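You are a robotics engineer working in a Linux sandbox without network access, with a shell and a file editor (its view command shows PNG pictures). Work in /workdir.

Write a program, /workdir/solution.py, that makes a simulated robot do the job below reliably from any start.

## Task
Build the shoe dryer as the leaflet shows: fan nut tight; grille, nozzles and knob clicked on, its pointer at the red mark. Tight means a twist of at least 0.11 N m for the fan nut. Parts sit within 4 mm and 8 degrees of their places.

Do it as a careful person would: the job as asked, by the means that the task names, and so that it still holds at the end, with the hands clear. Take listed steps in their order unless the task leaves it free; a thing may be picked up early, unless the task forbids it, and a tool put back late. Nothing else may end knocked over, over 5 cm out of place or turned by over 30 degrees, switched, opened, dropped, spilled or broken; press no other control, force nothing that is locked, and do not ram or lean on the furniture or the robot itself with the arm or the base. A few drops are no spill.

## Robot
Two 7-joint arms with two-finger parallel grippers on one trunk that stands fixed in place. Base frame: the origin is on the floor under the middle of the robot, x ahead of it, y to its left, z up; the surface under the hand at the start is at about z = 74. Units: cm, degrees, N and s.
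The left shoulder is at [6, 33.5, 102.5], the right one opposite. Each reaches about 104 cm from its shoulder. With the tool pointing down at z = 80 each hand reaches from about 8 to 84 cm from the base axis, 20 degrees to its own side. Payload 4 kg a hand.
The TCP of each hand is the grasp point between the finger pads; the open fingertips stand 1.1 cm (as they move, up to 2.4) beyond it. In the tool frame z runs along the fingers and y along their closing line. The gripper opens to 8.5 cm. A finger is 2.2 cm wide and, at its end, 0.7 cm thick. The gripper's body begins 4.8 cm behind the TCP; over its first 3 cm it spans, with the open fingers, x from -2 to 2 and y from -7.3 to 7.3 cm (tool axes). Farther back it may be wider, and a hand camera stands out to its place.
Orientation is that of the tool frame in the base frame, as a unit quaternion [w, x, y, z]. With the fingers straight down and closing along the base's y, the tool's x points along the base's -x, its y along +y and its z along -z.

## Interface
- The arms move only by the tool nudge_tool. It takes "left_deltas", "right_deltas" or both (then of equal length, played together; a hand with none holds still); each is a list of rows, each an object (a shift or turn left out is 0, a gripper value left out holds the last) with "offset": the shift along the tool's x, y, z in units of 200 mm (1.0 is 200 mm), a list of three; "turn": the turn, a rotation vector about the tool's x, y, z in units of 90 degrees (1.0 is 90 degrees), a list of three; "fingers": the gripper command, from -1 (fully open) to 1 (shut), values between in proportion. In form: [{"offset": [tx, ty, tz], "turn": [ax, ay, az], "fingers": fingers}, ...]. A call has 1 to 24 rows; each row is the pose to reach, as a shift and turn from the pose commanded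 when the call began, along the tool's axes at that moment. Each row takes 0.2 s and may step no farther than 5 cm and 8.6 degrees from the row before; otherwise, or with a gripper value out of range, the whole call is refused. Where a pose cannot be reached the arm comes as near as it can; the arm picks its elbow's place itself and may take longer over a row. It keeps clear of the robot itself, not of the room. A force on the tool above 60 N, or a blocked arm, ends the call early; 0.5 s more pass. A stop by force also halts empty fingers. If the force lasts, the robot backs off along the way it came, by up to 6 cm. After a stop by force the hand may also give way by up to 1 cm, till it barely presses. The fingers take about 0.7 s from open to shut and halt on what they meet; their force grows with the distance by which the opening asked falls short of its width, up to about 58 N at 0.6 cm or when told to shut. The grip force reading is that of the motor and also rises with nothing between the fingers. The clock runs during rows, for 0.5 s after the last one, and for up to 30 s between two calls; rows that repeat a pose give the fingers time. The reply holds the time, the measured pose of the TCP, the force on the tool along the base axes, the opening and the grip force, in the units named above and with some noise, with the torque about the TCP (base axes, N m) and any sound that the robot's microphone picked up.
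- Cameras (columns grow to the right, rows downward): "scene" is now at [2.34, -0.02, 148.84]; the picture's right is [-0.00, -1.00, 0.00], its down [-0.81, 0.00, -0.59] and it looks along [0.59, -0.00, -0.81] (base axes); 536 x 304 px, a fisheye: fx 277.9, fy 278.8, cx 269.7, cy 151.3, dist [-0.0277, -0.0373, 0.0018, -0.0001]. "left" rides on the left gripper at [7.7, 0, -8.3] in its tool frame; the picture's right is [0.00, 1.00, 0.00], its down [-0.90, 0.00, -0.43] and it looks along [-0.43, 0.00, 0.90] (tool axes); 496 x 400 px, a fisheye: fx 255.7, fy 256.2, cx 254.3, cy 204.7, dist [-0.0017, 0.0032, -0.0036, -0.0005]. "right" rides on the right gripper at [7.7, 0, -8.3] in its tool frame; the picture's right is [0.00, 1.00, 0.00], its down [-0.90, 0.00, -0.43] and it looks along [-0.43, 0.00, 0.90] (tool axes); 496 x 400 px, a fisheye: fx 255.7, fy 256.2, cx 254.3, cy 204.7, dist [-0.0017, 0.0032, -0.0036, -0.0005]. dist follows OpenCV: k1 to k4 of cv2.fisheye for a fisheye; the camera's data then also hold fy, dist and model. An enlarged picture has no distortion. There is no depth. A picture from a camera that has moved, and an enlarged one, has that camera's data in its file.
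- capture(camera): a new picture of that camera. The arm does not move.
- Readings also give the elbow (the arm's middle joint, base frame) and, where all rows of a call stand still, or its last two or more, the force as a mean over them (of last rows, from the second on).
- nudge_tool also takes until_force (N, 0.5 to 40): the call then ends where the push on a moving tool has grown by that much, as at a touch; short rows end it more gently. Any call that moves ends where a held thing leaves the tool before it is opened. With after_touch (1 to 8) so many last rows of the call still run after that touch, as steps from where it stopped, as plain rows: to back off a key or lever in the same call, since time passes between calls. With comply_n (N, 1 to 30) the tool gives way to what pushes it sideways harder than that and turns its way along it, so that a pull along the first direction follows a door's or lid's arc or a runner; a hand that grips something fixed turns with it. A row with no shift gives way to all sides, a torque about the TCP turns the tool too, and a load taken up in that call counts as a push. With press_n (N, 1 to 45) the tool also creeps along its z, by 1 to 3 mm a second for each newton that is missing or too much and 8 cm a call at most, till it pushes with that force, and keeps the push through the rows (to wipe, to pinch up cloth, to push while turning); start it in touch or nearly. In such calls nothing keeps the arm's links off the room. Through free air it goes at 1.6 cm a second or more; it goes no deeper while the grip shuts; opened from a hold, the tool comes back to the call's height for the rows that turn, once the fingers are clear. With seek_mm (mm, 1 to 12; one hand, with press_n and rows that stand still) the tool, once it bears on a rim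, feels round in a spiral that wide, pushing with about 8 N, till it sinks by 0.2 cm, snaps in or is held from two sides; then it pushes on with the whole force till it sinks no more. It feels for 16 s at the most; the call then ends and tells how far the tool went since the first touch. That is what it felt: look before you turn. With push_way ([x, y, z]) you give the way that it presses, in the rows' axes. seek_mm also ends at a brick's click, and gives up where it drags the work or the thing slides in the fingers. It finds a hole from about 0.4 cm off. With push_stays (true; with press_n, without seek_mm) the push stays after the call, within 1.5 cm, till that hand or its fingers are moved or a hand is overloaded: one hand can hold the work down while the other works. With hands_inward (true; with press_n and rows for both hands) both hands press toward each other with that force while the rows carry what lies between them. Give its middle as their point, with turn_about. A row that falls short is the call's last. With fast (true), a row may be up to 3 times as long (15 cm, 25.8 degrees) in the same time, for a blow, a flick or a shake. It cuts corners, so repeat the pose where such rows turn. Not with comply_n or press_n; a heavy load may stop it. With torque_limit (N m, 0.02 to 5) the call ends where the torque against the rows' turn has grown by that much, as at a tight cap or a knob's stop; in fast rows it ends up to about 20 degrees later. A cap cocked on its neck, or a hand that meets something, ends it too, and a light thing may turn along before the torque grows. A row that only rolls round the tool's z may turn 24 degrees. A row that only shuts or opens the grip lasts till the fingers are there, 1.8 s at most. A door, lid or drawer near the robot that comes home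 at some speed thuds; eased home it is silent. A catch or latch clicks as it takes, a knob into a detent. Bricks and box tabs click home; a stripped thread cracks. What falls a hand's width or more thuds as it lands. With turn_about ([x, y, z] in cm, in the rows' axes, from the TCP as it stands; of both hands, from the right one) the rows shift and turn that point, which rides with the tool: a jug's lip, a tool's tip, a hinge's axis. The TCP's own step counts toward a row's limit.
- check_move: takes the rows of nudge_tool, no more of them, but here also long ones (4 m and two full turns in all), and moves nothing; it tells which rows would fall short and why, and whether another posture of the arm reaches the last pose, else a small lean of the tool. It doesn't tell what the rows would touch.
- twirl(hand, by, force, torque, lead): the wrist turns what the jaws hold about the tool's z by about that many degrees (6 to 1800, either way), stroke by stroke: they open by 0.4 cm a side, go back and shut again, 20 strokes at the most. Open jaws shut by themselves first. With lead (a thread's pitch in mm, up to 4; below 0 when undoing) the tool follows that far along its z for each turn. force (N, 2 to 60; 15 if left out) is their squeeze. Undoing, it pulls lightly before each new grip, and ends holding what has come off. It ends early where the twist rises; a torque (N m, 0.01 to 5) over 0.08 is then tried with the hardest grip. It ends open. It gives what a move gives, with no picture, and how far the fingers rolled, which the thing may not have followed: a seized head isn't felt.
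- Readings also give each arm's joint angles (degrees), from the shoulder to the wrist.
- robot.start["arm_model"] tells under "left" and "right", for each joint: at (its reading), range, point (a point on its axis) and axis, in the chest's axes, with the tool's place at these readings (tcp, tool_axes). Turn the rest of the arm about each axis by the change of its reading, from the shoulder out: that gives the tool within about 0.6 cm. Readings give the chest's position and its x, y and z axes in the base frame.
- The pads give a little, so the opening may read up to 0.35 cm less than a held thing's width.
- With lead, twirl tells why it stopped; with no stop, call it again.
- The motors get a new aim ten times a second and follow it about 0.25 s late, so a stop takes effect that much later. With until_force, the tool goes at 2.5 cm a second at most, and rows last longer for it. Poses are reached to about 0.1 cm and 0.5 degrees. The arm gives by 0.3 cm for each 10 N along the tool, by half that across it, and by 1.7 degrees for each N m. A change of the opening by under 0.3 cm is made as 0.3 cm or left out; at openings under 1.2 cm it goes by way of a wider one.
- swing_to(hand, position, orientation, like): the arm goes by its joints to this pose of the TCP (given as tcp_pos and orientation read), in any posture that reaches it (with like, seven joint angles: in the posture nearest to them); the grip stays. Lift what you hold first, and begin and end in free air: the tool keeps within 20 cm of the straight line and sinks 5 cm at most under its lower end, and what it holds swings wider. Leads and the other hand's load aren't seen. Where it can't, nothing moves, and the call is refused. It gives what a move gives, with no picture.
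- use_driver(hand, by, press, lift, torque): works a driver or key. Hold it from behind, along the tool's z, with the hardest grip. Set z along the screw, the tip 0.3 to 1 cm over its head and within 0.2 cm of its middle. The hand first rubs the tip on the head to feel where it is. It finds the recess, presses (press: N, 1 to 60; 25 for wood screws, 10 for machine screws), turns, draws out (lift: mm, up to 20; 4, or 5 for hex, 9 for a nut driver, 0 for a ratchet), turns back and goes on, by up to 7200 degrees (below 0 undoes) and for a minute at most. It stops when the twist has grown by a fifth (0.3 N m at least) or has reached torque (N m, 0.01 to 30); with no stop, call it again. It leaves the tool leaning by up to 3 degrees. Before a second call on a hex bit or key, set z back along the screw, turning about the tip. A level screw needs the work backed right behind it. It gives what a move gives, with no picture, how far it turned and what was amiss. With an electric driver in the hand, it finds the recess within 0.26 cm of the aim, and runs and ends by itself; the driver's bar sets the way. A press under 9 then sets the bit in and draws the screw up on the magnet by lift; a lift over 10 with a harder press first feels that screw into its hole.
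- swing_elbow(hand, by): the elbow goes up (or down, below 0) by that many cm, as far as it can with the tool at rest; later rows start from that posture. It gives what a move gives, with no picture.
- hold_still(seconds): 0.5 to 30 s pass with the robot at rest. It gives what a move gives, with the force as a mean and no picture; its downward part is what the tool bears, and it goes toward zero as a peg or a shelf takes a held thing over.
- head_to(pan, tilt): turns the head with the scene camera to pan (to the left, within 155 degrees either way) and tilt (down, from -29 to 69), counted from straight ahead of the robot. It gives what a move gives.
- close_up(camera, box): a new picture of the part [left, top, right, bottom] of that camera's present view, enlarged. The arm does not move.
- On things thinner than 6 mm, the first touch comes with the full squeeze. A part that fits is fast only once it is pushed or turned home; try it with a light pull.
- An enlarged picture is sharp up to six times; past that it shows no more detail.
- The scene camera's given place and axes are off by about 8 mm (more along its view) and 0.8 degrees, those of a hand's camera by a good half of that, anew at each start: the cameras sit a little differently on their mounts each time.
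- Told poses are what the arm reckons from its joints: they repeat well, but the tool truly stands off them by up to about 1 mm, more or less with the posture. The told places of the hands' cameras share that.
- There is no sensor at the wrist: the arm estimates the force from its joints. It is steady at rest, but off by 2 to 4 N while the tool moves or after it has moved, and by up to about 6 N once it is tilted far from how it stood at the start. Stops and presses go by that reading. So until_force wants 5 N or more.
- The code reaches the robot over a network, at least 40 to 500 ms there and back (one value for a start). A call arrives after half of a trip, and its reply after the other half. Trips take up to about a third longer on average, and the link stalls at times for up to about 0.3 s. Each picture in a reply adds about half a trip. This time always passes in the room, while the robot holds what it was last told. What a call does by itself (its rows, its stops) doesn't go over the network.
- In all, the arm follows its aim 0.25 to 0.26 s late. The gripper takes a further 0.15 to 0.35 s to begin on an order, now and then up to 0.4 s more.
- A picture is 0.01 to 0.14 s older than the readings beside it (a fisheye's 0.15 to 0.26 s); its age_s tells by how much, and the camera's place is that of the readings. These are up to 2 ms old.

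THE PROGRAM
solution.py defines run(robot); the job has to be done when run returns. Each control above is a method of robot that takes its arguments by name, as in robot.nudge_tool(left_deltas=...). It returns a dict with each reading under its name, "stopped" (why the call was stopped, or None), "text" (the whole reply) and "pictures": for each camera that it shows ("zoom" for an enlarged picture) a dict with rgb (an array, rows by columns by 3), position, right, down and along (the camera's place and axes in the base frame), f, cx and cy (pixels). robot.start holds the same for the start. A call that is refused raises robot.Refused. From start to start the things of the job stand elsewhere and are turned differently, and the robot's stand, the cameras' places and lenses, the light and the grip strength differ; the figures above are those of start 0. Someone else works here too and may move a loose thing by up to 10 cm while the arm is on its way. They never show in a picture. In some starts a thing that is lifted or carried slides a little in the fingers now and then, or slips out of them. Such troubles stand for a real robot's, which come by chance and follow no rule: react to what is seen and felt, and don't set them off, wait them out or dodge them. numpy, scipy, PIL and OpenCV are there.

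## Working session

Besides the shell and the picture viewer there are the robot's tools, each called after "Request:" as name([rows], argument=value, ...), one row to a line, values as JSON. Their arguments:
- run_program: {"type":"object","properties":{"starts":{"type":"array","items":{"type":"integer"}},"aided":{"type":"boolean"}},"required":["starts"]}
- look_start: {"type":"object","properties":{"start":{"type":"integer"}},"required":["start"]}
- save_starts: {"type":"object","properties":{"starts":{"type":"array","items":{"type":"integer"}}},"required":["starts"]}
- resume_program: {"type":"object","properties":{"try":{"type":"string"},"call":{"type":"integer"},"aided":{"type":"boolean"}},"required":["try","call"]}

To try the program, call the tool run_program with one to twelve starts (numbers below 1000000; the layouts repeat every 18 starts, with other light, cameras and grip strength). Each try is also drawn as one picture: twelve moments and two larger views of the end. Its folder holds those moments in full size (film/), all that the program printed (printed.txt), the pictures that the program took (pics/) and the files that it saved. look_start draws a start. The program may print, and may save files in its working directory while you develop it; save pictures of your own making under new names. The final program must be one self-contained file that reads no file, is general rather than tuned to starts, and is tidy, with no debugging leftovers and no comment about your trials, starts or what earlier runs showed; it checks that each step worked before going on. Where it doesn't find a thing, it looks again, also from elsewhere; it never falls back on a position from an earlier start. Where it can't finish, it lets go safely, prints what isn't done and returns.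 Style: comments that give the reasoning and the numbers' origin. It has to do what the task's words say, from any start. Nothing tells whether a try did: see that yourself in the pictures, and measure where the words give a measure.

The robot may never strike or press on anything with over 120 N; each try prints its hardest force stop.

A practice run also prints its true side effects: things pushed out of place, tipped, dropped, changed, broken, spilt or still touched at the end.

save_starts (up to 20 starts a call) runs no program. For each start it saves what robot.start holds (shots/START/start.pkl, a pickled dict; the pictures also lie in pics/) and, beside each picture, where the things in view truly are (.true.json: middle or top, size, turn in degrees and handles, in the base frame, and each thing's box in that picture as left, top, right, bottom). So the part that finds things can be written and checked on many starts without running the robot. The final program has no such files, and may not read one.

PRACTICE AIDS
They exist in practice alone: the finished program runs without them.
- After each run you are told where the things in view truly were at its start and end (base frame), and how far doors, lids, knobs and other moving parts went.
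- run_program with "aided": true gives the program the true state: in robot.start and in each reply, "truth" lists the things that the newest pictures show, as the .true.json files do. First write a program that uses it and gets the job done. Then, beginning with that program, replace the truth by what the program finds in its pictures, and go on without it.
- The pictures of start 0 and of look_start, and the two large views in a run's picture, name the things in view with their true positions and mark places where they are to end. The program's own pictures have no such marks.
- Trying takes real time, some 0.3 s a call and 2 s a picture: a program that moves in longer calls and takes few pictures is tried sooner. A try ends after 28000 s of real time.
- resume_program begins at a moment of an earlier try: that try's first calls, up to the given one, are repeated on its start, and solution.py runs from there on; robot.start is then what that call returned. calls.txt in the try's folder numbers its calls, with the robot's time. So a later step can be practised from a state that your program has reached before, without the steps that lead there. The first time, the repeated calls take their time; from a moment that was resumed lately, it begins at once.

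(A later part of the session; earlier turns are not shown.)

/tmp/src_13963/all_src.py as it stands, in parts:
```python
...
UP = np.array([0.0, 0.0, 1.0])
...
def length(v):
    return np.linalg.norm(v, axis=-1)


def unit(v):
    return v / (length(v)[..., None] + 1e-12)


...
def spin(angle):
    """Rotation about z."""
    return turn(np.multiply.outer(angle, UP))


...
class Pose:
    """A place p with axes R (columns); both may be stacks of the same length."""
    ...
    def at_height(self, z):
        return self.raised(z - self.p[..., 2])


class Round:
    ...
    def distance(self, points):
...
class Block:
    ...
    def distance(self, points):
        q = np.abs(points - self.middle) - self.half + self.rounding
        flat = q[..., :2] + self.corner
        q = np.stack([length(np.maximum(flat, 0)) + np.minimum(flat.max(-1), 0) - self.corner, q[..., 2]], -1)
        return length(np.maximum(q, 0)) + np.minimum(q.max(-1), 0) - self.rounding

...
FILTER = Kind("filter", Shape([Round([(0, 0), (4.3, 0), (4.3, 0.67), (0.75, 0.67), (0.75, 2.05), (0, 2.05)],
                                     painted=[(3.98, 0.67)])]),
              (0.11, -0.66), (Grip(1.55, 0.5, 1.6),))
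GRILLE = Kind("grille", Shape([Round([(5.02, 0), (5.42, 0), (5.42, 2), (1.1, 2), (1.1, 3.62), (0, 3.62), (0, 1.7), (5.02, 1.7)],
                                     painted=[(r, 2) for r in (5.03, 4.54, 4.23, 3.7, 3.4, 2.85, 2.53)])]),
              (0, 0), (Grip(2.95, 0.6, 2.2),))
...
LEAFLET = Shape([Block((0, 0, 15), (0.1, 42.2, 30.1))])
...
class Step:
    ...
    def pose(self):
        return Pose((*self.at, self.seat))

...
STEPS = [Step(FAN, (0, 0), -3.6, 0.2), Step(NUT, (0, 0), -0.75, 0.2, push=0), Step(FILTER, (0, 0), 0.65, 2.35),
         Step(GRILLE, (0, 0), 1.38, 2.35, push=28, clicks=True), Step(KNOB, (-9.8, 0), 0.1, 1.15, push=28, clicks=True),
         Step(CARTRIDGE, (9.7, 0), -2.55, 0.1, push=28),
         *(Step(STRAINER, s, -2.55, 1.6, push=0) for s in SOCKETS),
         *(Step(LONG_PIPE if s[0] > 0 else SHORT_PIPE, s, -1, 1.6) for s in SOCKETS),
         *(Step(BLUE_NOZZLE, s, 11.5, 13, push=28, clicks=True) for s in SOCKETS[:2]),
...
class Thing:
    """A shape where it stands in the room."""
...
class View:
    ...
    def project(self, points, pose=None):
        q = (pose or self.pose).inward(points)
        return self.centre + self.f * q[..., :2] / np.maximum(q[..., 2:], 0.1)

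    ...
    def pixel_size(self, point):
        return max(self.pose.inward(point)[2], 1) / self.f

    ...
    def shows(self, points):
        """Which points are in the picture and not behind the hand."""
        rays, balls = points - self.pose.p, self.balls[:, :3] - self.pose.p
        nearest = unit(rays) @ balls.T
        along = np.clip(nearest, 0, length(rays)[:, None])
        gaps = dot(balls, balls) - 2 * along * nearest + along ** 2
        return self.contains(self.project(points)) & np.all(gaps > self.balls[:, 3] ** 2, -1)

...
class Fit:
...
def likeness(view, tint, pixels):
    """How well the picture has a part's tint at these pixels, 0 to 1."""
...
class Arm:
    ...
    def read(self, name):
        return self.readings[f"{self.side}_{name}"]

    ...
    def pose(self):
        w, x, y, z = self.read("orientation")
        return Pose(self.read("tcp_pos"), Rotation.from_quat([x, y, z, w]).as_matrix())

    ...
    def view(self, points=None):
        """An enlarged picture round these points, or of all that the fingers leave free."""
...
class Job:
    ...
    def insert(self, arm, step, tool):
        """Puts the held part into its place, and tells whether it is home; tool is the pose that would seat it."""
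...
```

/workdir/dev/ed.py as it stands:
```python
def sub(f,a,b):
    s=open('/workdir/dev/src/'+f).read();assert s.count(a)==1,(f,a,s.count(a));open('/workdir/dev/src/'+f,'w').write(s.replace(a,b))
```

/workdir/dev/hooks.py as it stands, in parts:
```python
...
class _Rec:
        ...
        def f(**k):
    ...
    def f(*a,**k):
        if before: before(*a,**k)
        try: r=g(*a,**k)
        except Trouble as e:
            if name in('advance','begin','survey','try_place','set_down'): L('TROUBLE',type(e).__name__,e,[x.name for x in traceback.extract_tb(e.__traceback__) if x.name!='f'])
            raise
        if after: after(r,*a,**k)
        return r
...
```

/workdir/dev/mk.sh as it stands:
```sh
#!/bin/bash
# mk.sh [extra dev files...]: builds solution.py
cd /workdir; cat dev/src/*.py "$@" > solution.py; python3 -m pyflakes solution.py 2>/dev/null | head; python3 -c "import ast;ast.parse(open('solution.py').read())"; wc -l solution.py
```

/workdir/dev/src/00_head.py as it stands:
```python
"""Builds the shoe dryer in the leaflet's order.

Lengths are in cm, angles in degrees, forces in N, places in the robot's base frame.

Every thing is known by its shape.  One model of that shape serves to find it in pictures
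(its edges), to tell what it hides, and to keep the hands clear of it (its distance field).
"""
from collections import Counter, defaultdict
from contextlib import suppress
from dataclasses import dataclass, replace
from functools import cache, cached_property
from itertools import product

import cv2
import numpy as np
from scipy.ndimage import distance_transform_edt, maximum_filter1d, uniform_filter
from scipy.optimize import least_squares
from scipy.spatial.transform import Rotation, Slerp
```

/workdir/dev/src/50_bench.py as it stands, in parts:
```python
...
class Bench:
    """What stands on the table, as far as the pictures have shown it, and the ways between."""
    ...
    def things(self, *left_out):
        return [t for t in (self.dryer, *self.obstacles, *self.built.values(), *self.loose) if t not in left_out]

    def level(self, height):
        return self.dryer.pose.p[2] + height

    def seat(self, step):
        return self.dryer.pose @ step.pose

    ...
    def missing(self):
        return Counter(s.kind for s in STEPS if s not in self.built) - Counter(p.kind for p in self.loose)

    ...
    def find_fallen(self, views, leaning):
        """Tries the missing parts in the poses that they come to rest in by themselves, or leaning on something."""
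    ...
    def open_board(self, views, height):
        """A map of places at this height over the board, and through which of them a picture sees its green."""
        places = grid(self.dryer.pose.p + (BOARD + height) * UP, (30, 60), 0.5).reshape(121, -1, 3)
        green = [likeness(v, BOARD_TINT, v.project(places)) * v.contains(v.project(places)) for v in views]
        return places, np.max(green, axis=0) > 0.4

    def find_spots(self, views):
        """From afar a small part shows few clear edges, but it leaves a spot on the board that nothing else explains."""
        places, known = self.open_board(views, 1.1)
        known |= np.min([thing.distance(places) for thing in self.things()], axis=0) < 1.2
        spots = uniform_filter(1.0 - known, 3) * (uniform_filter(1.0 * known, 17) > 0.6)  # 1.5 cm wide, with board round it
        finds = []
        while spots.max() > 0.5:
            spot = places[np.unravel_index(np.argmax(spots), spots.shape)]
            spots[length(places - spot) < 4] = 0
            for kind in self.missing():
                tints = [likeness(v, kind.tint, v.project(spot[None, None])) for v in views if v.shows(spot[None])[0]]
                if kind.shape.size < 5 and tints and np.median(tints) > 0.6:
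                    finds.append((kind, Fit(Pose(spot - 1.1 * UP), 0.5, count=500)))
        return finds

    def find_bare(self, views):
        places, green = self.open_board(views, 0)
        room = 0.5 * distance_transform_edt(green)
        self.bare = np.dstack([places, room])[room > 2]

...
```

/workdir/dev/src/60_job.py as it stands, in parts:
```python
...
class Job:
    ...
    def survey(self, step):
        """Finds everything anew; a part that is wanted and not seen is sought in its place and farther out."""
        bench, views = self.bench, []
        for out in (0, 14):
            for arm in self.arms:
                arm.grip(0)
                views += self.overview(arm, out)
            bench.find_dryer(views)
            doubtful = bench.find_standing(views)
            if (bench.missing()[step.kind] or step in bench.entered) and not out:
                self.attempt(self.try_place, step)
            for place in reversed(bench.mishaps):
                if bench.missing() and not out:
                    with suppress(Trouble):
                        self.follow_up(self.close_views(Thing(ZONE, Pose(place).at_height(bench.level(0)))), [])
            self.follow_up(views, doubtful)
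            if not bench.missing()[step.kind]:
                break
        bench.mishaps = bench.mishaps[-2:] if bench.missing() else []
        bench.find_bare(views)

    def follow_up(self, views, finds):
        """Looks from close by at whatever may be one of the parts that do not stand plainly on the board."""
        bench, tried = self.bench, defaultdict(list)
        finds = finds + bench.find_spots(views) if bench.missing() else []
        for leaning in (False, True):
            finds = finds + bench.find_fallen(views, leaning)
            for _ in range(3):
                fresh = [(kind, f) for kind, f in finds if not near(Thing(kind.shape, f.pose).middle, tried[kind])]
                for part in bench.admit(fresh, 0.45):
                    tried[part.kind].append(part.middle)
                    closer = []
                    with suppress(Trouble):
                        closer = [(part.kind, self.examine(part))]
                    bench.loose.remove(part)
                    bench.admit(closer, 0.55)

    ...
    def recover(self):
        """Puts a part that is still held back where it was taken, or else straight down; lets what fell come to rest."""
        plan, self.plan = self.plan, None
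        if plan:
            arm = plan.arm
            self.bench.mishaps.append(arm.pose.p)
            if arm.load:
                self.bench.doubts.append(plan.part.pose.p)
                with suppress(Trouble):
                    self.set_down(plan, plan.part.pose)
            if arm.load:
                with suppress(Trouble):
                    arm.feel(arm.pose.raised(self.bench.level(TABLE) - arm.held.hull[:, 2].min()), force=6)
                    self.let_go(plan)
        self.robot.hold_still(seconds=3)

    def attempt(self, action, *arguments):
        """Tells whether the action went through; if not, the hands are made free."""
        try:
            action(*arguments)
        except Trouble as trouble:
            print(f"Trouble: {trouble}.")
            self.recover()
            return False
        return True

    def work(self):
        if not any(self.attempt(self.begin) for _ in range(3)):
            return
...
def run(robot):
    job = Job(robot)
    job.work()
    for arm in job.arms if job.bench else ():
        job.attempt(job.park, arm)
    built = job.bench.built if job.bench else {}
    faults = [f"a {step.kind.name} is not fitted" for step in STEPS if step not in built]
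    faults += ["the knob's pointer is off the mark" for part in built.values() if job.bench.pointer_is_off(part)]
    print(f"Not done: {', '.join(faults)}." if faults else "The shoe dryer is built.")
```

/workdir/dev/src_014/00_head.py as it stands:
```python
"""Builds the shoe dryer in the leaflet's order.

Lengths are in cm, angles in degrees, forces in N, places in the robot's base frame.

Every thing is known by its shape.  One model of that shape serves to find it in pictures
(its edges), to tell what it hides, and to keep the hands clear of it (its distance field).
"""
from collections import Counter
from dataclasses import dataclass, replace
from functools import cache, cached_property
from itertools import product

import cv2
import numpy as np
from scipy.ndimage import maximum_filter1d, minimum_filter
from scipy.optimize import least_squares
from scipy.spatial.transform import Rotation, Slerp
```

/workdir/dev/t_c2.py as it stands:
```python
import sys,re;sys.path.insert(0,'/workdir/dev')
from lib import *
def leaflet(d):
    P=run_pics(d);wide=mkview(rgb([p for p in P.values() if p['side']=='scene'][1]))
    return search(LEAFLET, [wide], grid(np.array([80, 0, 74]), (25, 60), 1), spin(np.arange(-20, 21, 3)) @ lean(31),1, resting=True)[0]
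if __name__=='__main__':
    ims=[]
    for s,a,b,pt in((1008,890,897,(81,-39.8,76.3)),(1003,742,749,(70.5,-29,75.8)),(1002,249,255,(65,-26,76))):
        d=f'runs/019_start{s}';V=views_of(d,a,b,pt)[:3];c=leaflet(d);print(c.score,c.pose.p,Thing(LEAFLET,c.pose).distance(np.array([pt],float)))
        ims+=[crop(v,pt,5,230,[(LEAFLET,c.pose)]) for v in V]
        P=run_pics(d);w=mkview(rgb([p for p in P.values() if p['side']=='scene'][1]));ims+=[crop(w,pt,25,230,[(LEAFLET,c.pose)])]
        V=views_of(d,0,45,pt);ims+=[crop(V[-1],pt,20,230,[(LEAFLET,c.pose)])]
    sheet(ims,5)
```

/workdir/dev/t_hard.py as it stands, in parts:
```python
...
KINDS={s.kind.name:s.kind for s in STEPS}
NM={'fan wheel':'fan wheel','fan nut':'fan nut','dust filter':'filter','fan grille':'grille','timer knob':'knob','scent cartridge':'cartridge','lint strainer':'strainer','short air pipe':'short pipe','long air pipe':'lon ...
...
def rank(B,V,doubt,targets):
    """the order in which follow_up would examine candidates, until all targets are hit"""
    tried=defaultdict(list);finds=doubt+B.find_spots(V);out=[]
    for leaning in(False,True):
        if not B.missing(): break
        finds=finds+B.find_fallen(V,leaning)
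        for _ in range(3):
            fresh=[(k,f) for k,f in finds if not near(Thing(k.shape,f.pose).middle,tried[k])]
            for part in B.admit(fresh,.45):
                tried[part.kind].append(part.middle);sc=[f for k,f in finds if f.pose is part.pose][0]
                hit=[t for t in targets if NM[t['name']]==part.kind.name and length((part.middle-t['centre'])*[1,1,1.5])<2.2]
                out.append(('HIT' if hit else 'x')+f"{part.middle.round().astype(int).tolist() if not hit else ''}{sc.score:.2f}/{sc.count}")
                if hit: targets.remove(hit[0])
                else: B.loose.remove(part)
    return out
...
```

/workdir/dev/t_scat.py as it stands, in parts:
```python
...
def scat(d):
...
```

```bash
cd /workdir; cat > /tmp/e1.py <<'EOF'
import sys;sys.path.insert(0,'dev')
from ed import sub
sub('50_bench.py','''        places, known = self.open_board(views, 1.1)
        known |= np.min([thing.distance(places) for thing in self.things()], axis=0) < 1.2
        spots = uniform_filter(1.0 - known, 3) * (uniform_filter(1.0 * known, 17) > 0.6)  # 1.5 cm wide, with board round it
        finds = []
        while spots.max() > 0.5:
            spot = places[np.unravel_index(np.argmax(spots), spots.shape)]
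            spots[length(places - spot) < 4] = 0
            for kind in self.missing():
                tints = [likeness(v, kind.tint, v.project(spot[None, None])) for v in views if v.shows(spot[None])[0]]
                if kind.shape.size < 5 and tints and np.median(tints) > 0.6:
                    finds.append((kind, Fit(Pose(spot - 1.1 * UP), 0.5, count=500)))
        return finds
''','''        def in_sight(view, points):
            lines = points + np.arange(-1.5, 20, 0.7)[:, None, None] * unit(view.pose.p - points)
            return view.shows(points) & (np.min([t.distance(lines) for t in self.things()], axis=(0, 1)) > 0.3)

        places, green = self.open_board(views, 1.1)
        odd = ~green & (uniform_filter(1.0 * green, 17) > 0.3)
        seen = np.zeros((len(views), *odd.shape), bool)
        seen[:, odd] = [in_sight(view, places[odd]) for view in views]
        odd = seen.any(0)
        spots, finds = uniform_filter(1.0 * odd, 3) * (uniform_filter(1.0 * odd, 17) < 0.3), []  # 1.5 to 4 cm wide
        while spots.max() > 0.5:
            row, column = np.unravel_index(np.argmax(gaussian_filter(spots, 1.5)), spots.shape)
            spot = places[row, column]
            spots[length(places - spot) < 4] = 0
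            for kind in self.missing():
                tints = [likeness(v, kind.tint, v.project(spot[None, None])) for v, sees in zip(views, seen) if sees[row, column]]
                if kind.shape.size < 5 and tints and np.median(tints) > 0.6:
                    finds.append((kind, Fit(Pose(spot - 1.1 * UP), 0.5, count=500)))
        return finds
''')
sub('00_head.py','distance_transform_edt, maximum_filter1d','distance_transform_edt, gaussian_filter, maximum_filter1d')
EOF
python3 /tmp/e1.py
cat > dev/t_spot.py <<'EOF'
import sys,re;sys.path.insert(0,'/workdir/dev')
from t_scat import *
for d in sorted(glob.glob('runs/020_*'))[int(sys.argv[1])::2]:
    old=[]
    for n,kind,at,V,T,C,lf in scat(d):
        c=[t for t in T if NM[t['name']]==kind.name and not any(length(np.array(t['centre'])-o)<.7 for o in old)]
        c=sorted(c,key=lambda t:length((t['centre']-at)[:2]))[:1]
        if not c: print(d[-4:],n,'not in view');continue
        old.append(np.array(c[0]['centre']))
        B=Bench(Pose(*C['dryer']),[Thing(LEAFLET,lf)])
        for s in STEPS[2:4]: B.built[s]=Thing(s.kind.shape,B.seat(s),s.kind)
        for t in T:
            k=KINDS[NM[t['name']]]
            if t is not c[0] and k not in(FILTER,GRILLE): B.loose.append(Thing(k.shape,Pose(t['centre'],spin(t['yaw']+90))@Pose(-k.shape.middle),k))
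        n0=len(B.loose);B.missing=lambda B=B,n0=n0,kind=kind:Counter({kind:1} if len(B.loose)==n0 else {})
        t0=time.time();S=B.find_spots(V)
        print(d[-4:],n,kind.name,c[0]['centre'],[('HIT' if length((f.pose.p-c[0]['centre'])[:2])<2 else f.pose.p[:2].round().astype(int).tolist()) for k,f in S],f'{time.time()-t0:.1f}s',flush=True)
EOF
export OMP_NUM_THREADS=1; (python3 dev/t_spot.py 0 > /tmp/a.txt 2>&1 & python3 dev/t_spot.py 1 > /tmp/b.txt 2>&1; wait); cat /tmp/a.txt /tmp/b.txt
```

```text
1009 101 strainer [57.6, 3.2, 81.1] [[27, -21], [53, -46], [64, 31], [27, 15], [64, 38], [39, 36], [64, -37], [27, -27], [27, -14], [27, -7], [27, 0], [27, 7], [64, 16], [64, 23], [64, -32], [64, -42], [32, -30], [64, 12], [64, -27], [38, -23], [28, 19]] 0.5s
1009 120 strainer [39.6, 1.1, 81.1] [[32, 38], [63, 17], [26, -41], [26, -33], [26, -26], [26, -19], [26, -12], [26, -5], [26, 2], [26, 9], [26, 16], [26, 23], [26, 30], [63, -39], [37, 41], [26, 35], [35, -43], [63, -44], [55, 37], [63, -35], [26, -37]] 0.4s
1009 138 strainer [37.5, 3.7, 81.1] [[28, 37], [26, 20], [63, -37], [27, -40], [26, 14], [26, -32], [26, -25], [26, -18], [26, -11], [26, -4], [26, 3], [63, 18], [26, 25], [63, -32], [26, 8], [63, -42], [63, 24], [34, -33], [27, 31], [27, -44], [63, 14], [29, 41], [26, -36]] 0.4s
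1009 165 knob [33.6, -18.1, 75.9] [[25, -22], [25, 23], 'HIT', [25, -13], [25, -1], [25, 13], [25, 5], [25, -43], [25, -28], [25, -36], [26, -7], [26, 29], [25, 18], [25, -17], [26, 37], [26, 33], [25, -32]] 0.3s
1011 103 strainer [77.1, -6.7, 74.8] [[75, 39], [54, -31], [75, -23], [75, -9], [75, 44], [37, 5], [37, 12], [75, -31], [75, 32], [37, 17], [60, 47], [38, 1], [74, -35], [75, -27]] 0.3s
1011 125 strainer [71.4, 14.2, 81.1] [[38, 38], [37, 47], [37, -5], [37, 2], [74, 28], [74, 35], [74, 42], [37, 8], [74, 48], [37, 42], [44, 25], [74, 23], [37, -10]] 0.3s
1011 145 strainer [56.6, -6.0, 81.1] [[37, 34], [37, 43], [37, -30], [37, -11], [37, -4], [37, 3], [37, 10], [37, 17], [37, 24], [74, -30], [74, -24], [74, -9], [37, 29], [37, -25], [39, -20], [37, 39], [37, 48], [74, -35], [37, -16], [37, -35]] 0.3s
1011 163 strainer [40.9, 16.4, 75.6] ['HIT', [36, -7], [36, 0], [36, 7], [36, 14], [36, 21], [36, 28], [36, 35], [36, 42], [36, 48], [73, 25], [73, 34], [73, 29], [49, -10], [36, -11]] 0.3s
1013 113 strainer [45.5, 19.2, 76.5] [[26, 33], [26, 18], [26, 40], [64, 28], [26, -3], [26, 4], [26, 11], [26, 26], [64, 34], [64, 22], 'HIT', [26, 45], [27, -7]] 0.3s
1013 143 knob [34.6, 10.4, 75.9] ['HIT', [26, -31], [26, 24], [26, -24], [26, -17], [26, -10], [26, -3], [26, 4], [26, 11], [26, 31], [26, 38], [26, 17], [26, 43], [26, -37], [33, 48]] 0.4s
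1010 102 strainer [33.7, -7.3, 75.6] ['HIT', [25, 34], [25, -2], [25, -10], [25, -38], [25, -31], [25, 5], [25, 12], [25, 19], [25, 26], [25, -25], [62, -15], [26, -20], [25, -6], [26, -14]] 0.2s
1010 123 strainer [49.6, -3.8, 82.0] [[26, 20], [26, 35], [27, 14], [26, 40], [27, -37], [26, 27], [27, -10], [27, -3], [27, 4], [64, -35], [64, -28], [64, -21], [64, -14], [63, 23], [27, 9], [54, 28], [53, 36], [64, -39], [33, -22], [27, -14], [63, 18], [26, 31]] 0.4s
1010 142 strainer [40.3, 4.6, 81.1] [[33, 44], [63, -36], [26, -34], [26, -9], [26, -2], [26, 5], [26, 12], [26, 19], [26, 26], [26, 33], [64, -29], [64, -22], [26, -27], [26, 40], [64, -16], [63, 22], [27, -39], [27, -22], [26, -13]] 0.3s
1010 160 strainer [41.4, 8.4, 81.1] [[26, -9], [26, -2], [26, 5], [26, 12], [26, 19], [26, 26], [26, 33], [26, 40], [63, 22], [26, 45], [62, 29], [26, -13]] 0.3s
1010 181 knob [50.5, 13.7, 81.4] [[27, 21], [27, 11], [27, 41], [64, 35], [27, 27], [64, 28], [27, -35], [26, -8], [26, -1], [27, -28], [27, 34], [64, -34], [64, -27], [64, -20], [64, 21], [26, 5], [64, -15], [27, 16], [27, -23], [64, 17], [27, -13], [64, -39], [47, 29]] 0.4s
1012 115 strainer [80.6, -2.3, 74.7] [[36, 7], [47, -33], [36, -2], [73, -40], [37, 14], [36, 35], [36, 25], [74, -33], [74, -26], [74, 18], [74, 25], [74, -20], [74, 31], [36, 30], [37, 19], [36, 2], [47, -38], [73, 14], [53, 28], [37, -6]] 0.5s
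1012 135 strainer [52.0, 0.8, 81.1] [[36, -13], [73, 22], [36, -24], [36, -6], [36, 1], [36, 8], [36, 15], [36, 22], [36, 29], [36, -40], [36, 36], [36, -19], [73, -22], [36, -36], [36, -29], [36, 40]] 0.4s
1012 168 strainer [57.4, 5.8, 81.1] [[36, -14], [74, 18], [73, 24], [36, -7], [36, 0], [36, 7], [36, 15], [36, 22], [36, 29], [36, 36], [73, -35], [36, -19], [73, 28], [36, 40]] 0.4s
1012 187 knob [39.8, -13.7, 75.9] [[36, 0], [36, 29], 'HIT', [35, -6], [35, -40], [35, -33], [35, -26], [36, 7], [36, 15], [36, 22], [35, -19], [36, 36], [35, -11], [72, -20], [36, -45], [35, -15]] 0.3s
1014 118 strainer [48.4, 11.9, 81.1] [[64, 23], [64, 39], [27, -2], [27, 5], [27, 12], [27, 32], [27, 38], [64, 17], [27, 17], [64, 28], [27, 27], [63, 33], [27, -7], [47, 24]] 0.3s
1014 138 strainer [46.6, 9.3, 81.1] [[27, 28], [27, 1], [27, 7], [56, 36], [27, 14], [27, -13], [27, 35], [64, -38], [64, 17], [64, 24], [64, 31], [27, 21], [27, -6], [64, -32], [64, 37], [32, -18], [27, 39], [64, 12], [64, -43], [40, -24], [27, -17]] 0.4s
1014 158 strainer [59.0, 5.2, 81.1] [[37, 43], [65, 24], [27, -13], [65, 17], [27, 0], [27, 31], [64, 31], [29, 39], [27, -19], [27, 7], [27, 14], [27, 21], [64, -31], [27, -7], [27, -24], [27, 26], [32, -35], [64, 13], [27, 35]] 0.4s
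1014 179 strainer [56.8, 14.2, 76.5] [[27, -17], 'HIT', [27, 37], [64, 28], [33, -35], [27, -10], [27, -3], [27, 4], [27, 11], [27, 18], [27, 25], [64, -38], [64, 17], [64, -32], [27, -23], [27, 31], [64, 22], [64, 12], [64, -43], [64, -27]] 0.4s
1014 198 knob [72.5, -1.2, 75.0] [[64, 17], [65, -20], [65, -27], [27, -9], [27, -2], [27, 5], [65, -41], [65, -34], [27, 11], [32, -43], [28, -14], [65, -45]] 0.3s
```

```bash
cd /workdir; cat > /tmp/e1.py <<'EOF'
import sys;sys.path.insert(0,'dev')
from ed import sub
sub('50_bench.py','''        odd = ~green & (uniform_filter(1.0 * green, 17) > 0.3)
        seen = np.zeros((len(views), *odd.shape), bool)
        seen[:, odd] = [in_sight(view, places[odd]) for view in views]
        odd = seen.any(0)
        spots, finds = uniform_filter(1.0 * odd, 3) * (uniform_filter(1.0 * odd, 17) < 0.3), []  # 1.5 to 4 cm wide
''','''        nearby = ~green & (distance_transform_edt(~green) < 14)
        seen = np.zeros((len(views), *green.shape), bool)
        seen[:, nearby] = [in_sight(view, places[nearby]) for view in views]
        odd = 1.0 * seen.any(0)
        spots, finds = uniform_filter(odd, 3) * (uniform_filter(odd, 17) < 0.25), []  # 1.5 to 4 cm wide
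''')
EOF
python3 /tmp/e1.py
export OMP_NUM_THREADS=1; (python3 dev/t_spot.py 0 > /tmp/a.txt 2>&1 & python3 dev/t_spot.py 1 > /tmp/b.txt 2>&1; wait); cat /tmp/a.txt /tmp/b.txt
```

```text
1009 101 strainer [57.6, 3.2, 81.1] [[64, -37], [39, 36], [69, -20], [64, -32], [38, -24], [32, -30], [64, -26], [38, -36], [28, 19]] 1.9s
1009 120 strainer [39.6, 1.1, 81.1] [[64, -38], [66, 33], [37, 42], [61, -31], [67, 28], [35, -43], [56, 37], [64, -42]] 1.4s
1009 138 strainer [37.5, 3.7, 81.1] [[27, 35], [63, -33], [65, -51], [34, -33], [27, 28], [63, -29], [64, 6]] 1.4s
1009 165 knob [33.6, -18.1, 75.9] ['HIT', [63, -30], [62, -25]] 1.1s
1011 103 strainer [77.1, -6.7, 74.8] [[40, -3], [54, -30], [60, 46], [86, 36], [47, 56]] 1.8s
1011 125 strainer [71.4, 14.2, 81.1] [[38, 36], [44, 25], [37, 12], [44, -9]] 1.6s
1011 145 strainer [56.6, -6.0, 81.1] [[59, 38], [39, -21], [60, 34], [70, 31], [65, 34]] 1.6s
1011 163 strainer [40.9, 16.4, 75.6] ['HIT', [77, 41], [78, 51], [79, 34], [74, 47], [70, 58]] 1.0s
1013 113 strainer [45.5, 19.2, 76.5] [[26, 27], 'HIT', [69, -11], [69, 52], [64, 55]] 1.1s
1013 143 knob [34.6, 10.4, 75.9] ['HIT', [67, 15], [63, 23], [44, 44]] 1.2s
1010 102 strainer [33.7, -7.3, 75.6] ['HIT', [67, -10], [63, -17], [63, -12]] 1.0s
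1010 123 strainer [49.6, -3.8, 82.0] [[27, -37], [54, 28], [53, 36], [66, 34], [33, -22], [49, 36]] 1.7s
1010 142 strainer [40.3, 4.6, 81.1] [[36, 44], [45, 29], [45, 34], [66, 32]] 1.4s
1010 160 strainer [41.4, 8.4, 81.1] [[68, 39], [23, -20], [64, 35], [62, 29], [69, 31], [67, 13], [30, -19], [64, 43]] 1.2s
1010 181 knob [50.5, 13.7, 81.4] [[27, -23], [30, -16]] 1.5s
1012 115 strainer [80.6, -2.3, 74.7] [[46, -38], [74, -22], [47, -32], [76, 41], [59, 39], [74, 35], [70, 44], [79, 35]] 1.6s
1012 135 strainer [52.0, 0.8, 81.1] [[76, -14], [73, -28], [73, -19], [77, 43], [79, 37], [77, 12], [73, -24], [73, 31], [73, 45], [73, 38], [79, 29]] 1.3s
1012 168 strainer [57.4, 5.8, 81.1] [[76, 45], [73, -22], [77, -15], [78, 38], [75, -42], [72, 42], [74, 7], [54, 39]] 1.2s
1012 187 knob [39.8, -13.7, 75.9] [[73, -20], 'HIT'] 1.1s
1014 118 strainer [48.4, 11.9, 81.1] [[27, 32], [27, 28]] 0.7s
1014 138 strainer [46.6, 9.3, 81.1] [[56, 36], [32, -18]] 1.5s
1014 158 strainer [59.0, 5.2, 81.1] [[64, -35], [37, 43], [32, -35], [30, 40], [56, 49]] 1.6s
1014 179 strainer [56.8, 14.2, 76.5] ['HIT', [34, -35], [37, 42], [27, -49]] 1.7s
1014 198 knob [72.5, -1.2, 75.0] [[28, -15], [31, -36], [28, -23], [32, -42]] 1.5s
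```

```bash
cd /workdir; cat > /tmp/e1.py <<'EOF'
import sys;sys.path.insert(0,'dev')
from ed import sub
sub('50_bench.py','''                tints = [likeness(v, kind.tint, v.project(spot[None, None])) for v, sees in zip(views, seen) if sees[row, column]]
                if kind.shape.size < 5 and tints and np.median(tints) > 0.6:
                    finds.append((kind, Fit(Pose(spot - 1.1 * UP), 0.5, count=500)))
''','''                tints = [likeness(v, kind.tint, v.project(spot[None, None])) for v in witnesses]
                if kind.shape.size < 5 and tints and np.median(tints) > 0.6:
                    finds.append((kind, Fit(Pose(spot - 1.1 * UP), 0.5, count=sum(v.pixel_size(spot) ** -2 for v in witnesses))))
''')
sub('50_bench.py','''            spot = places[row, column]
''','''            spot, witnesses = places[row, column], [view for view, sees in zip(views, seen[:, row, column]) if sees]
''')
sub('60_job.py','''    def follow_up(self, views, finds):
        """Looks from close by at whatever may be one of the parts that do not stand plainly on the board."""
        bench, tried = self.bench, defaultdict(list)
        finds = finds + bench.find_spots(views) if bench.missing() else []
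        for leaning in (False, True):
            finds = finds + bench.find_fallen(views, leaning)
            for _ in range(3):
''','''    def follow_up(self, views, doubtful=()):
        """Looks from close by at whatever may be one of the parts that do not stand plainly on the board."""
        bench, tried = self.bench, defaultdict(list)
        for finds in bench.leads(views, doubtful):
            for _ in range(3):
''')
sub('60_job.py','''.at_height(bench.level(0)))), [])''','''.at_height(bench.level(0)))))''')
sub('50_bench.py','''    def find_bare(self, views):''','''    def leads(self, views, doubtful):
        """Batches of finds to follow up, the likelier first, for as long as a part is missing."""
        resting = [*doubtful, *self.find_fallen(views, leaning=False)]
        yield resting
        if self.missing():
            yield self.find_spots(views)
        if self.missing():
            yield resting + self.find_fallen(views, leaning=True)

    def find_bare(self, views):''')
s=open('dev/t_hard.py').read()
s=s.replace('''finds=doubt+B.find_spots(V);out=[]
    for leaning in(False,True):
        if not B.missing(): break
        finds=finds+B.find_fallen(V,leaning)
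''','''out=[]
    for finds in B.leads(V,doubt):
        out.append('|')
''').replace('{sc.count}','{sc.count:.0f}')
open('dev/t_hard.py','w').write(s)
EOF
python3 /tmp/e1.py
export OMP_NUM_THREADS=1; (python3 dev/t_scat.py 0 > /tmp/a.txt 2>&1 & python3 dev/t_scat.py 1 > /tmp/b.txt 2>&1; wait); cat /tmp/a.txt /tmp/b.txt | sed 's/, /,/g'
```

```text
1009 101 ('strainer',[57.6,3.2,81.1],0,4) | HIT0.52/210  5s
1009 120 ('strainer',[39.6,1.1,81.1],0,4) | HIT0.58/206  5s
1009 138 ('strainer',[37.5,3.7,81.1],0,5) | HIT0.63/218  5s
1009 165 ('knob',[33.6,-18.1,75.9],0,4) | HIT1.00/165  4s
1011 103 ('strainer',[77.1,-6.7,74.8],180,1) | HIT0.65/179  4s
1011 125 ('strainer',[71.4,14.2,81.1],0,4) | HIT0.57/189  4s
1011 145 ('strainer',[56.6,-6.0,81.1],0,4) | HIT0.56/227  5s
1011 163 ('strainer',[40.9,16.4,75.6],180,3) | HIT0.60/193  4s
1013 113 ('strainer',[45.5,19.2,76.5],90,3) | x[57,14,81]0.57/170 x[57,-8,81]0.68/36 | x[26,27,76]0.50/251 HIT0.50/119  6s
1013 143 ('knob',[34.6,10.4,75.9],0,5) | | x[67,15,76]0.50/59 x[63,23,76]0.50/57 HIT0.50/55  5s
1010 102 ('strainer',[33.7,-7.3,75.6],0,5) | HIT0.67/199  4s
1010 123 ('strainer',[49.6,-3.8,82.0],90,4) | x[41,-8,81]0.64/180 x[58,2,80]0.55/182 x[40,14,81]0.69/90 | x[66,34,76]0.50/62 x[33,-22,76]0.50/29 x[54,28,76]0.50/23 | LOST 23s
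1010 142 ('strainer',[40.3,4.6,81.1],180,7) | HIT0.61/228  5s
1010 160 ('strainer',[41.4,8.4,81.1],0,5) | HIT0.55/214  4s
1010 181 ('knob',[50.5,13.7,81.4],0,4) | HIT1.05/182  5s
1012 115 ('strainer',[80.6,-2.3,74.7],0,12) | HIT0.63/183  5s
1012 135 ('strainer',[52.0,0.8,81.1],0,4) | HIT0.61/210  5s
1012 168 ('strainer',[57.4,5.8,81.1],0,4) | HIT0.54/191  5s
1012 187 ('knob',[39.8,-13.7,75.9],180,3) | HIT0.84/127  4s
1014 118 ('strainer',[48.4,11.9,81.1],0,4) | HIT0.52/156  4s
1014 138 ('strainer',[46.6,9.3,81.1],0,4) | x[41,9,81]0.67/163 | x[56,36,76]0.50/39 x[32,-18,76]0.50/21 | HIT0.46/206  24s
1014 158 ('strainer',[59.0,5.2,81.1],0,4) | x[57,-13,81]0.64/91 x[41,-12,82]0.46/89 x[58,52,76]0.61/18 | x[64,-35,76]0.50/63 x[37,43,76]0.50/42 x[32,-35,76]0.50/27 | LOST 23s
1014 179 ('strainer',[56.8,14.2,76.5],90,4) | x[57,-12,81]0.62/90 x[18,-52,76]0.62/36 x[16,-56,76]0.54/28 | HIT0.50/133  7s
1014 198 ('knob',[72.5,-1.2,75.0],180,16) | HIT0.80/131  5s
```

```bash
cd /workdir; export OMP_NUM_THREADS=1; (timeout 560 python3 dev/t_hard.py 0 > /tmp/a.txt 2>&1 & timeout 560 python3 dev/t_hard.py 1 > /tmp/b.txt 2>&1; wait); cat /tmp/a.txt /tmp/b.txt | sed 's/, /,/g; s/GHOSTS \[.*)\] /G /' | cut -c1-230
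```

```text
1001:82 [('an wheel',[58.1,-16.6,81.8],0)]   | HIT0.75/666 x[55,37,77]0.90/162 | |  136s
1002:152 [('strainer',[61.0,42.5,75.6],0)] G | x[59,-2,80]0.56/86 | | LOST 64s
1002:541 [('artridge',[43.0,-28.7,77.4],90),('mer knob',[65.3,-36.6,75.0],0)]   | HIT0.91/126 HIT0.93/101  60s
1003:148 [('air pipe',[68.0,47.0,75.8],87),('mer knob',[36.5,-27.3,76.4],90)] G | x[72,47,76]0.47/65 | HIT0.50/150 LOST 36s
1003:416 [('strainer',[50.0,6.4,85.3],90),('air pipe',[68.0,47.0,75.8],87)]   | HIT0.64/143 | | x[78,-49,76]0.75/82 LOST 75s
1003:825 [('strainer',[50.0,6.4,85.3],90),('air pipe',[68.0,47.0,75.8],87)]   | HIT0.75/149 | | x[41,14,81]0.57/338 x[78,-49,76]0.74/80 x[19,41,76]0.67/81 LOST 76s
1004:226 [('artridge',[53.1,-15.2,82.9],0)]   | HIT0.75/158  48s
1004:366 [('strainer',[56.3,3.3,81.1],0),('strainer',[45.5,29.8,76.6],67)]   | x[41,-13,81]0.58/338 x[61,-3,82]0.68/159 HIT0.57/174 x[81,-43,76]0.47/34 | HIT0.50/105  26s
1001:152 [('fan nut',[51.0,-17.7,79.1],90)]   | x[56,37,77]0.89/164 x[66,-54,76]0.61/100 x[62,-54,76]0.62/98 x[56,-54,76]0.53/128 | | x[59,-54,76]0.57/118 x[70,40,76]0.58/104 x[54,-54,76]0.52/127 LOST 156s
1002:216 [('mer knob',[65.3,-36.6,75.0],0)]   | HIT0.91/101  30s
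1002:614 [('strainer',[47.8,12.3,81.1],180),('mer knob',[65.3,-36.6,75.0],0)] G | HIT0.91/99 LOST 23s
1003:292 [('artridge',[26.0,-17.1,75.9],103),('air pipe',[68.0,47.0,75.8],87)]   | HIT0.55/189 HIT0.69/121  66s
1003:539 [('strainer',[50.0,6.4,85.3],90),('air pipe',[68.0,47.0,75.8],87)] G | HIT0.66/150 LOST 32s
1004:128 [] G | x[59,-2,79]0.50/74 | x[40,-19,76]0.50/164 | x[19,-40,76]0.47/83  67s
1004:305 [('strainer',[56.3,3.3,81.1],0)] G | LOST 12s
1004:426 [('strainer',[56.3,3.3,81.1],0),('strainer',[45.5,29.8,76.5],67)]   | x[61,-3,83]0.70/159 HIT0.56/198 x[69,-34,76]0.59/123 | HIT0.50/103  25s
1004:785 [] G |  12s
1005:115 [('mer knob',[40.5,-12.8,82.0],73)]   | x[65,-33,76]0.61/121 x[65,-37,76]0.58/76 | | x[59,-2,80]0.46/102 LOST 69s
```

```bash
cd /workdir; cat > /tmp/e1.py <<'EOF'
import sys;sys.path.insert(0,'dev')
from ed import sub
sub('60_job.py','''        plan, self.plan = self.plan, None
        if plan:
            arm = plan.arm
''','''        plan = self.plan
        if plan:
            arm = plan.arm
''')
sub('60_job.py','''            self.recover()
            return False
        return True
''','''            self.recover()
            return False
        finally:
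            self.plan = self.plan if any(arm.load for arm in self.arms) else None
        return True
''')
sub('60_job.py','''    faults = [f"a {step.kind.name} is not fitted" for step in STEPS if step not in built]
''','''    unfitted = Counter(step.kind.name for step in STEPS if step not in built)
    faults = [f"{count} x {name} not fitted" for name, count in unfitted.items()]
''')
EOF
python3 /tmp/e1.py; OMP_NUM_THREADS=1 python3 dev/t_plan.py 3 13 2>&1 | tail -8; dev/mk.sh dev/hooks.py
```

```text
3 9s fan :r10(18,8)m-2 fan :r0(-9,7)m-3 filt:l10(-1,5)m1 gril:r10(34,8)m1 knob:r0(-91,-14)m-0 cart:l10(89,-27)m1 stra:r19(6,-18)m-2 stra:l0(-8,2)m-1 stra:l0(-17,6)m-1 stra:l0(18,-3)m-1 long:l19(-0,-1)m1 long:l10(3,2)m2 shor:l0(-6,6)m3 shor:l0(-64,-3)m3 blue:l19(105,-1)m-0 blue:l10(-80,2)m1 oran:l0(4,6)m2 oran:l0(3,12)m2
13 9s fan :r0(14,5)m-1 fan :r0(-37,5)m-2 filt:l0(5,-5)m1 gril:r0(5,5)m2 knob:r0(21,-33)m-1 cart:l0(55,-30)m2 stra:r10(-2,5)m-1 stra:l0(-7,-6)m-2 stra:l0(-22,-5)m-2 stra:r10(-5,-11)m-2 long:l10(0,7)m2 long:l0(-3,-6)m3 shor:l0(-70,-5)m3 RIGHT shor:l75(13,147)m-6 shor:l0(-7,0)m3 blue:r10(7,4)m1 blue:l0(-67,-6)m2 oran:l0(3,-5)m2 oran:l0(-3,0)m2
1804 solution.py
```

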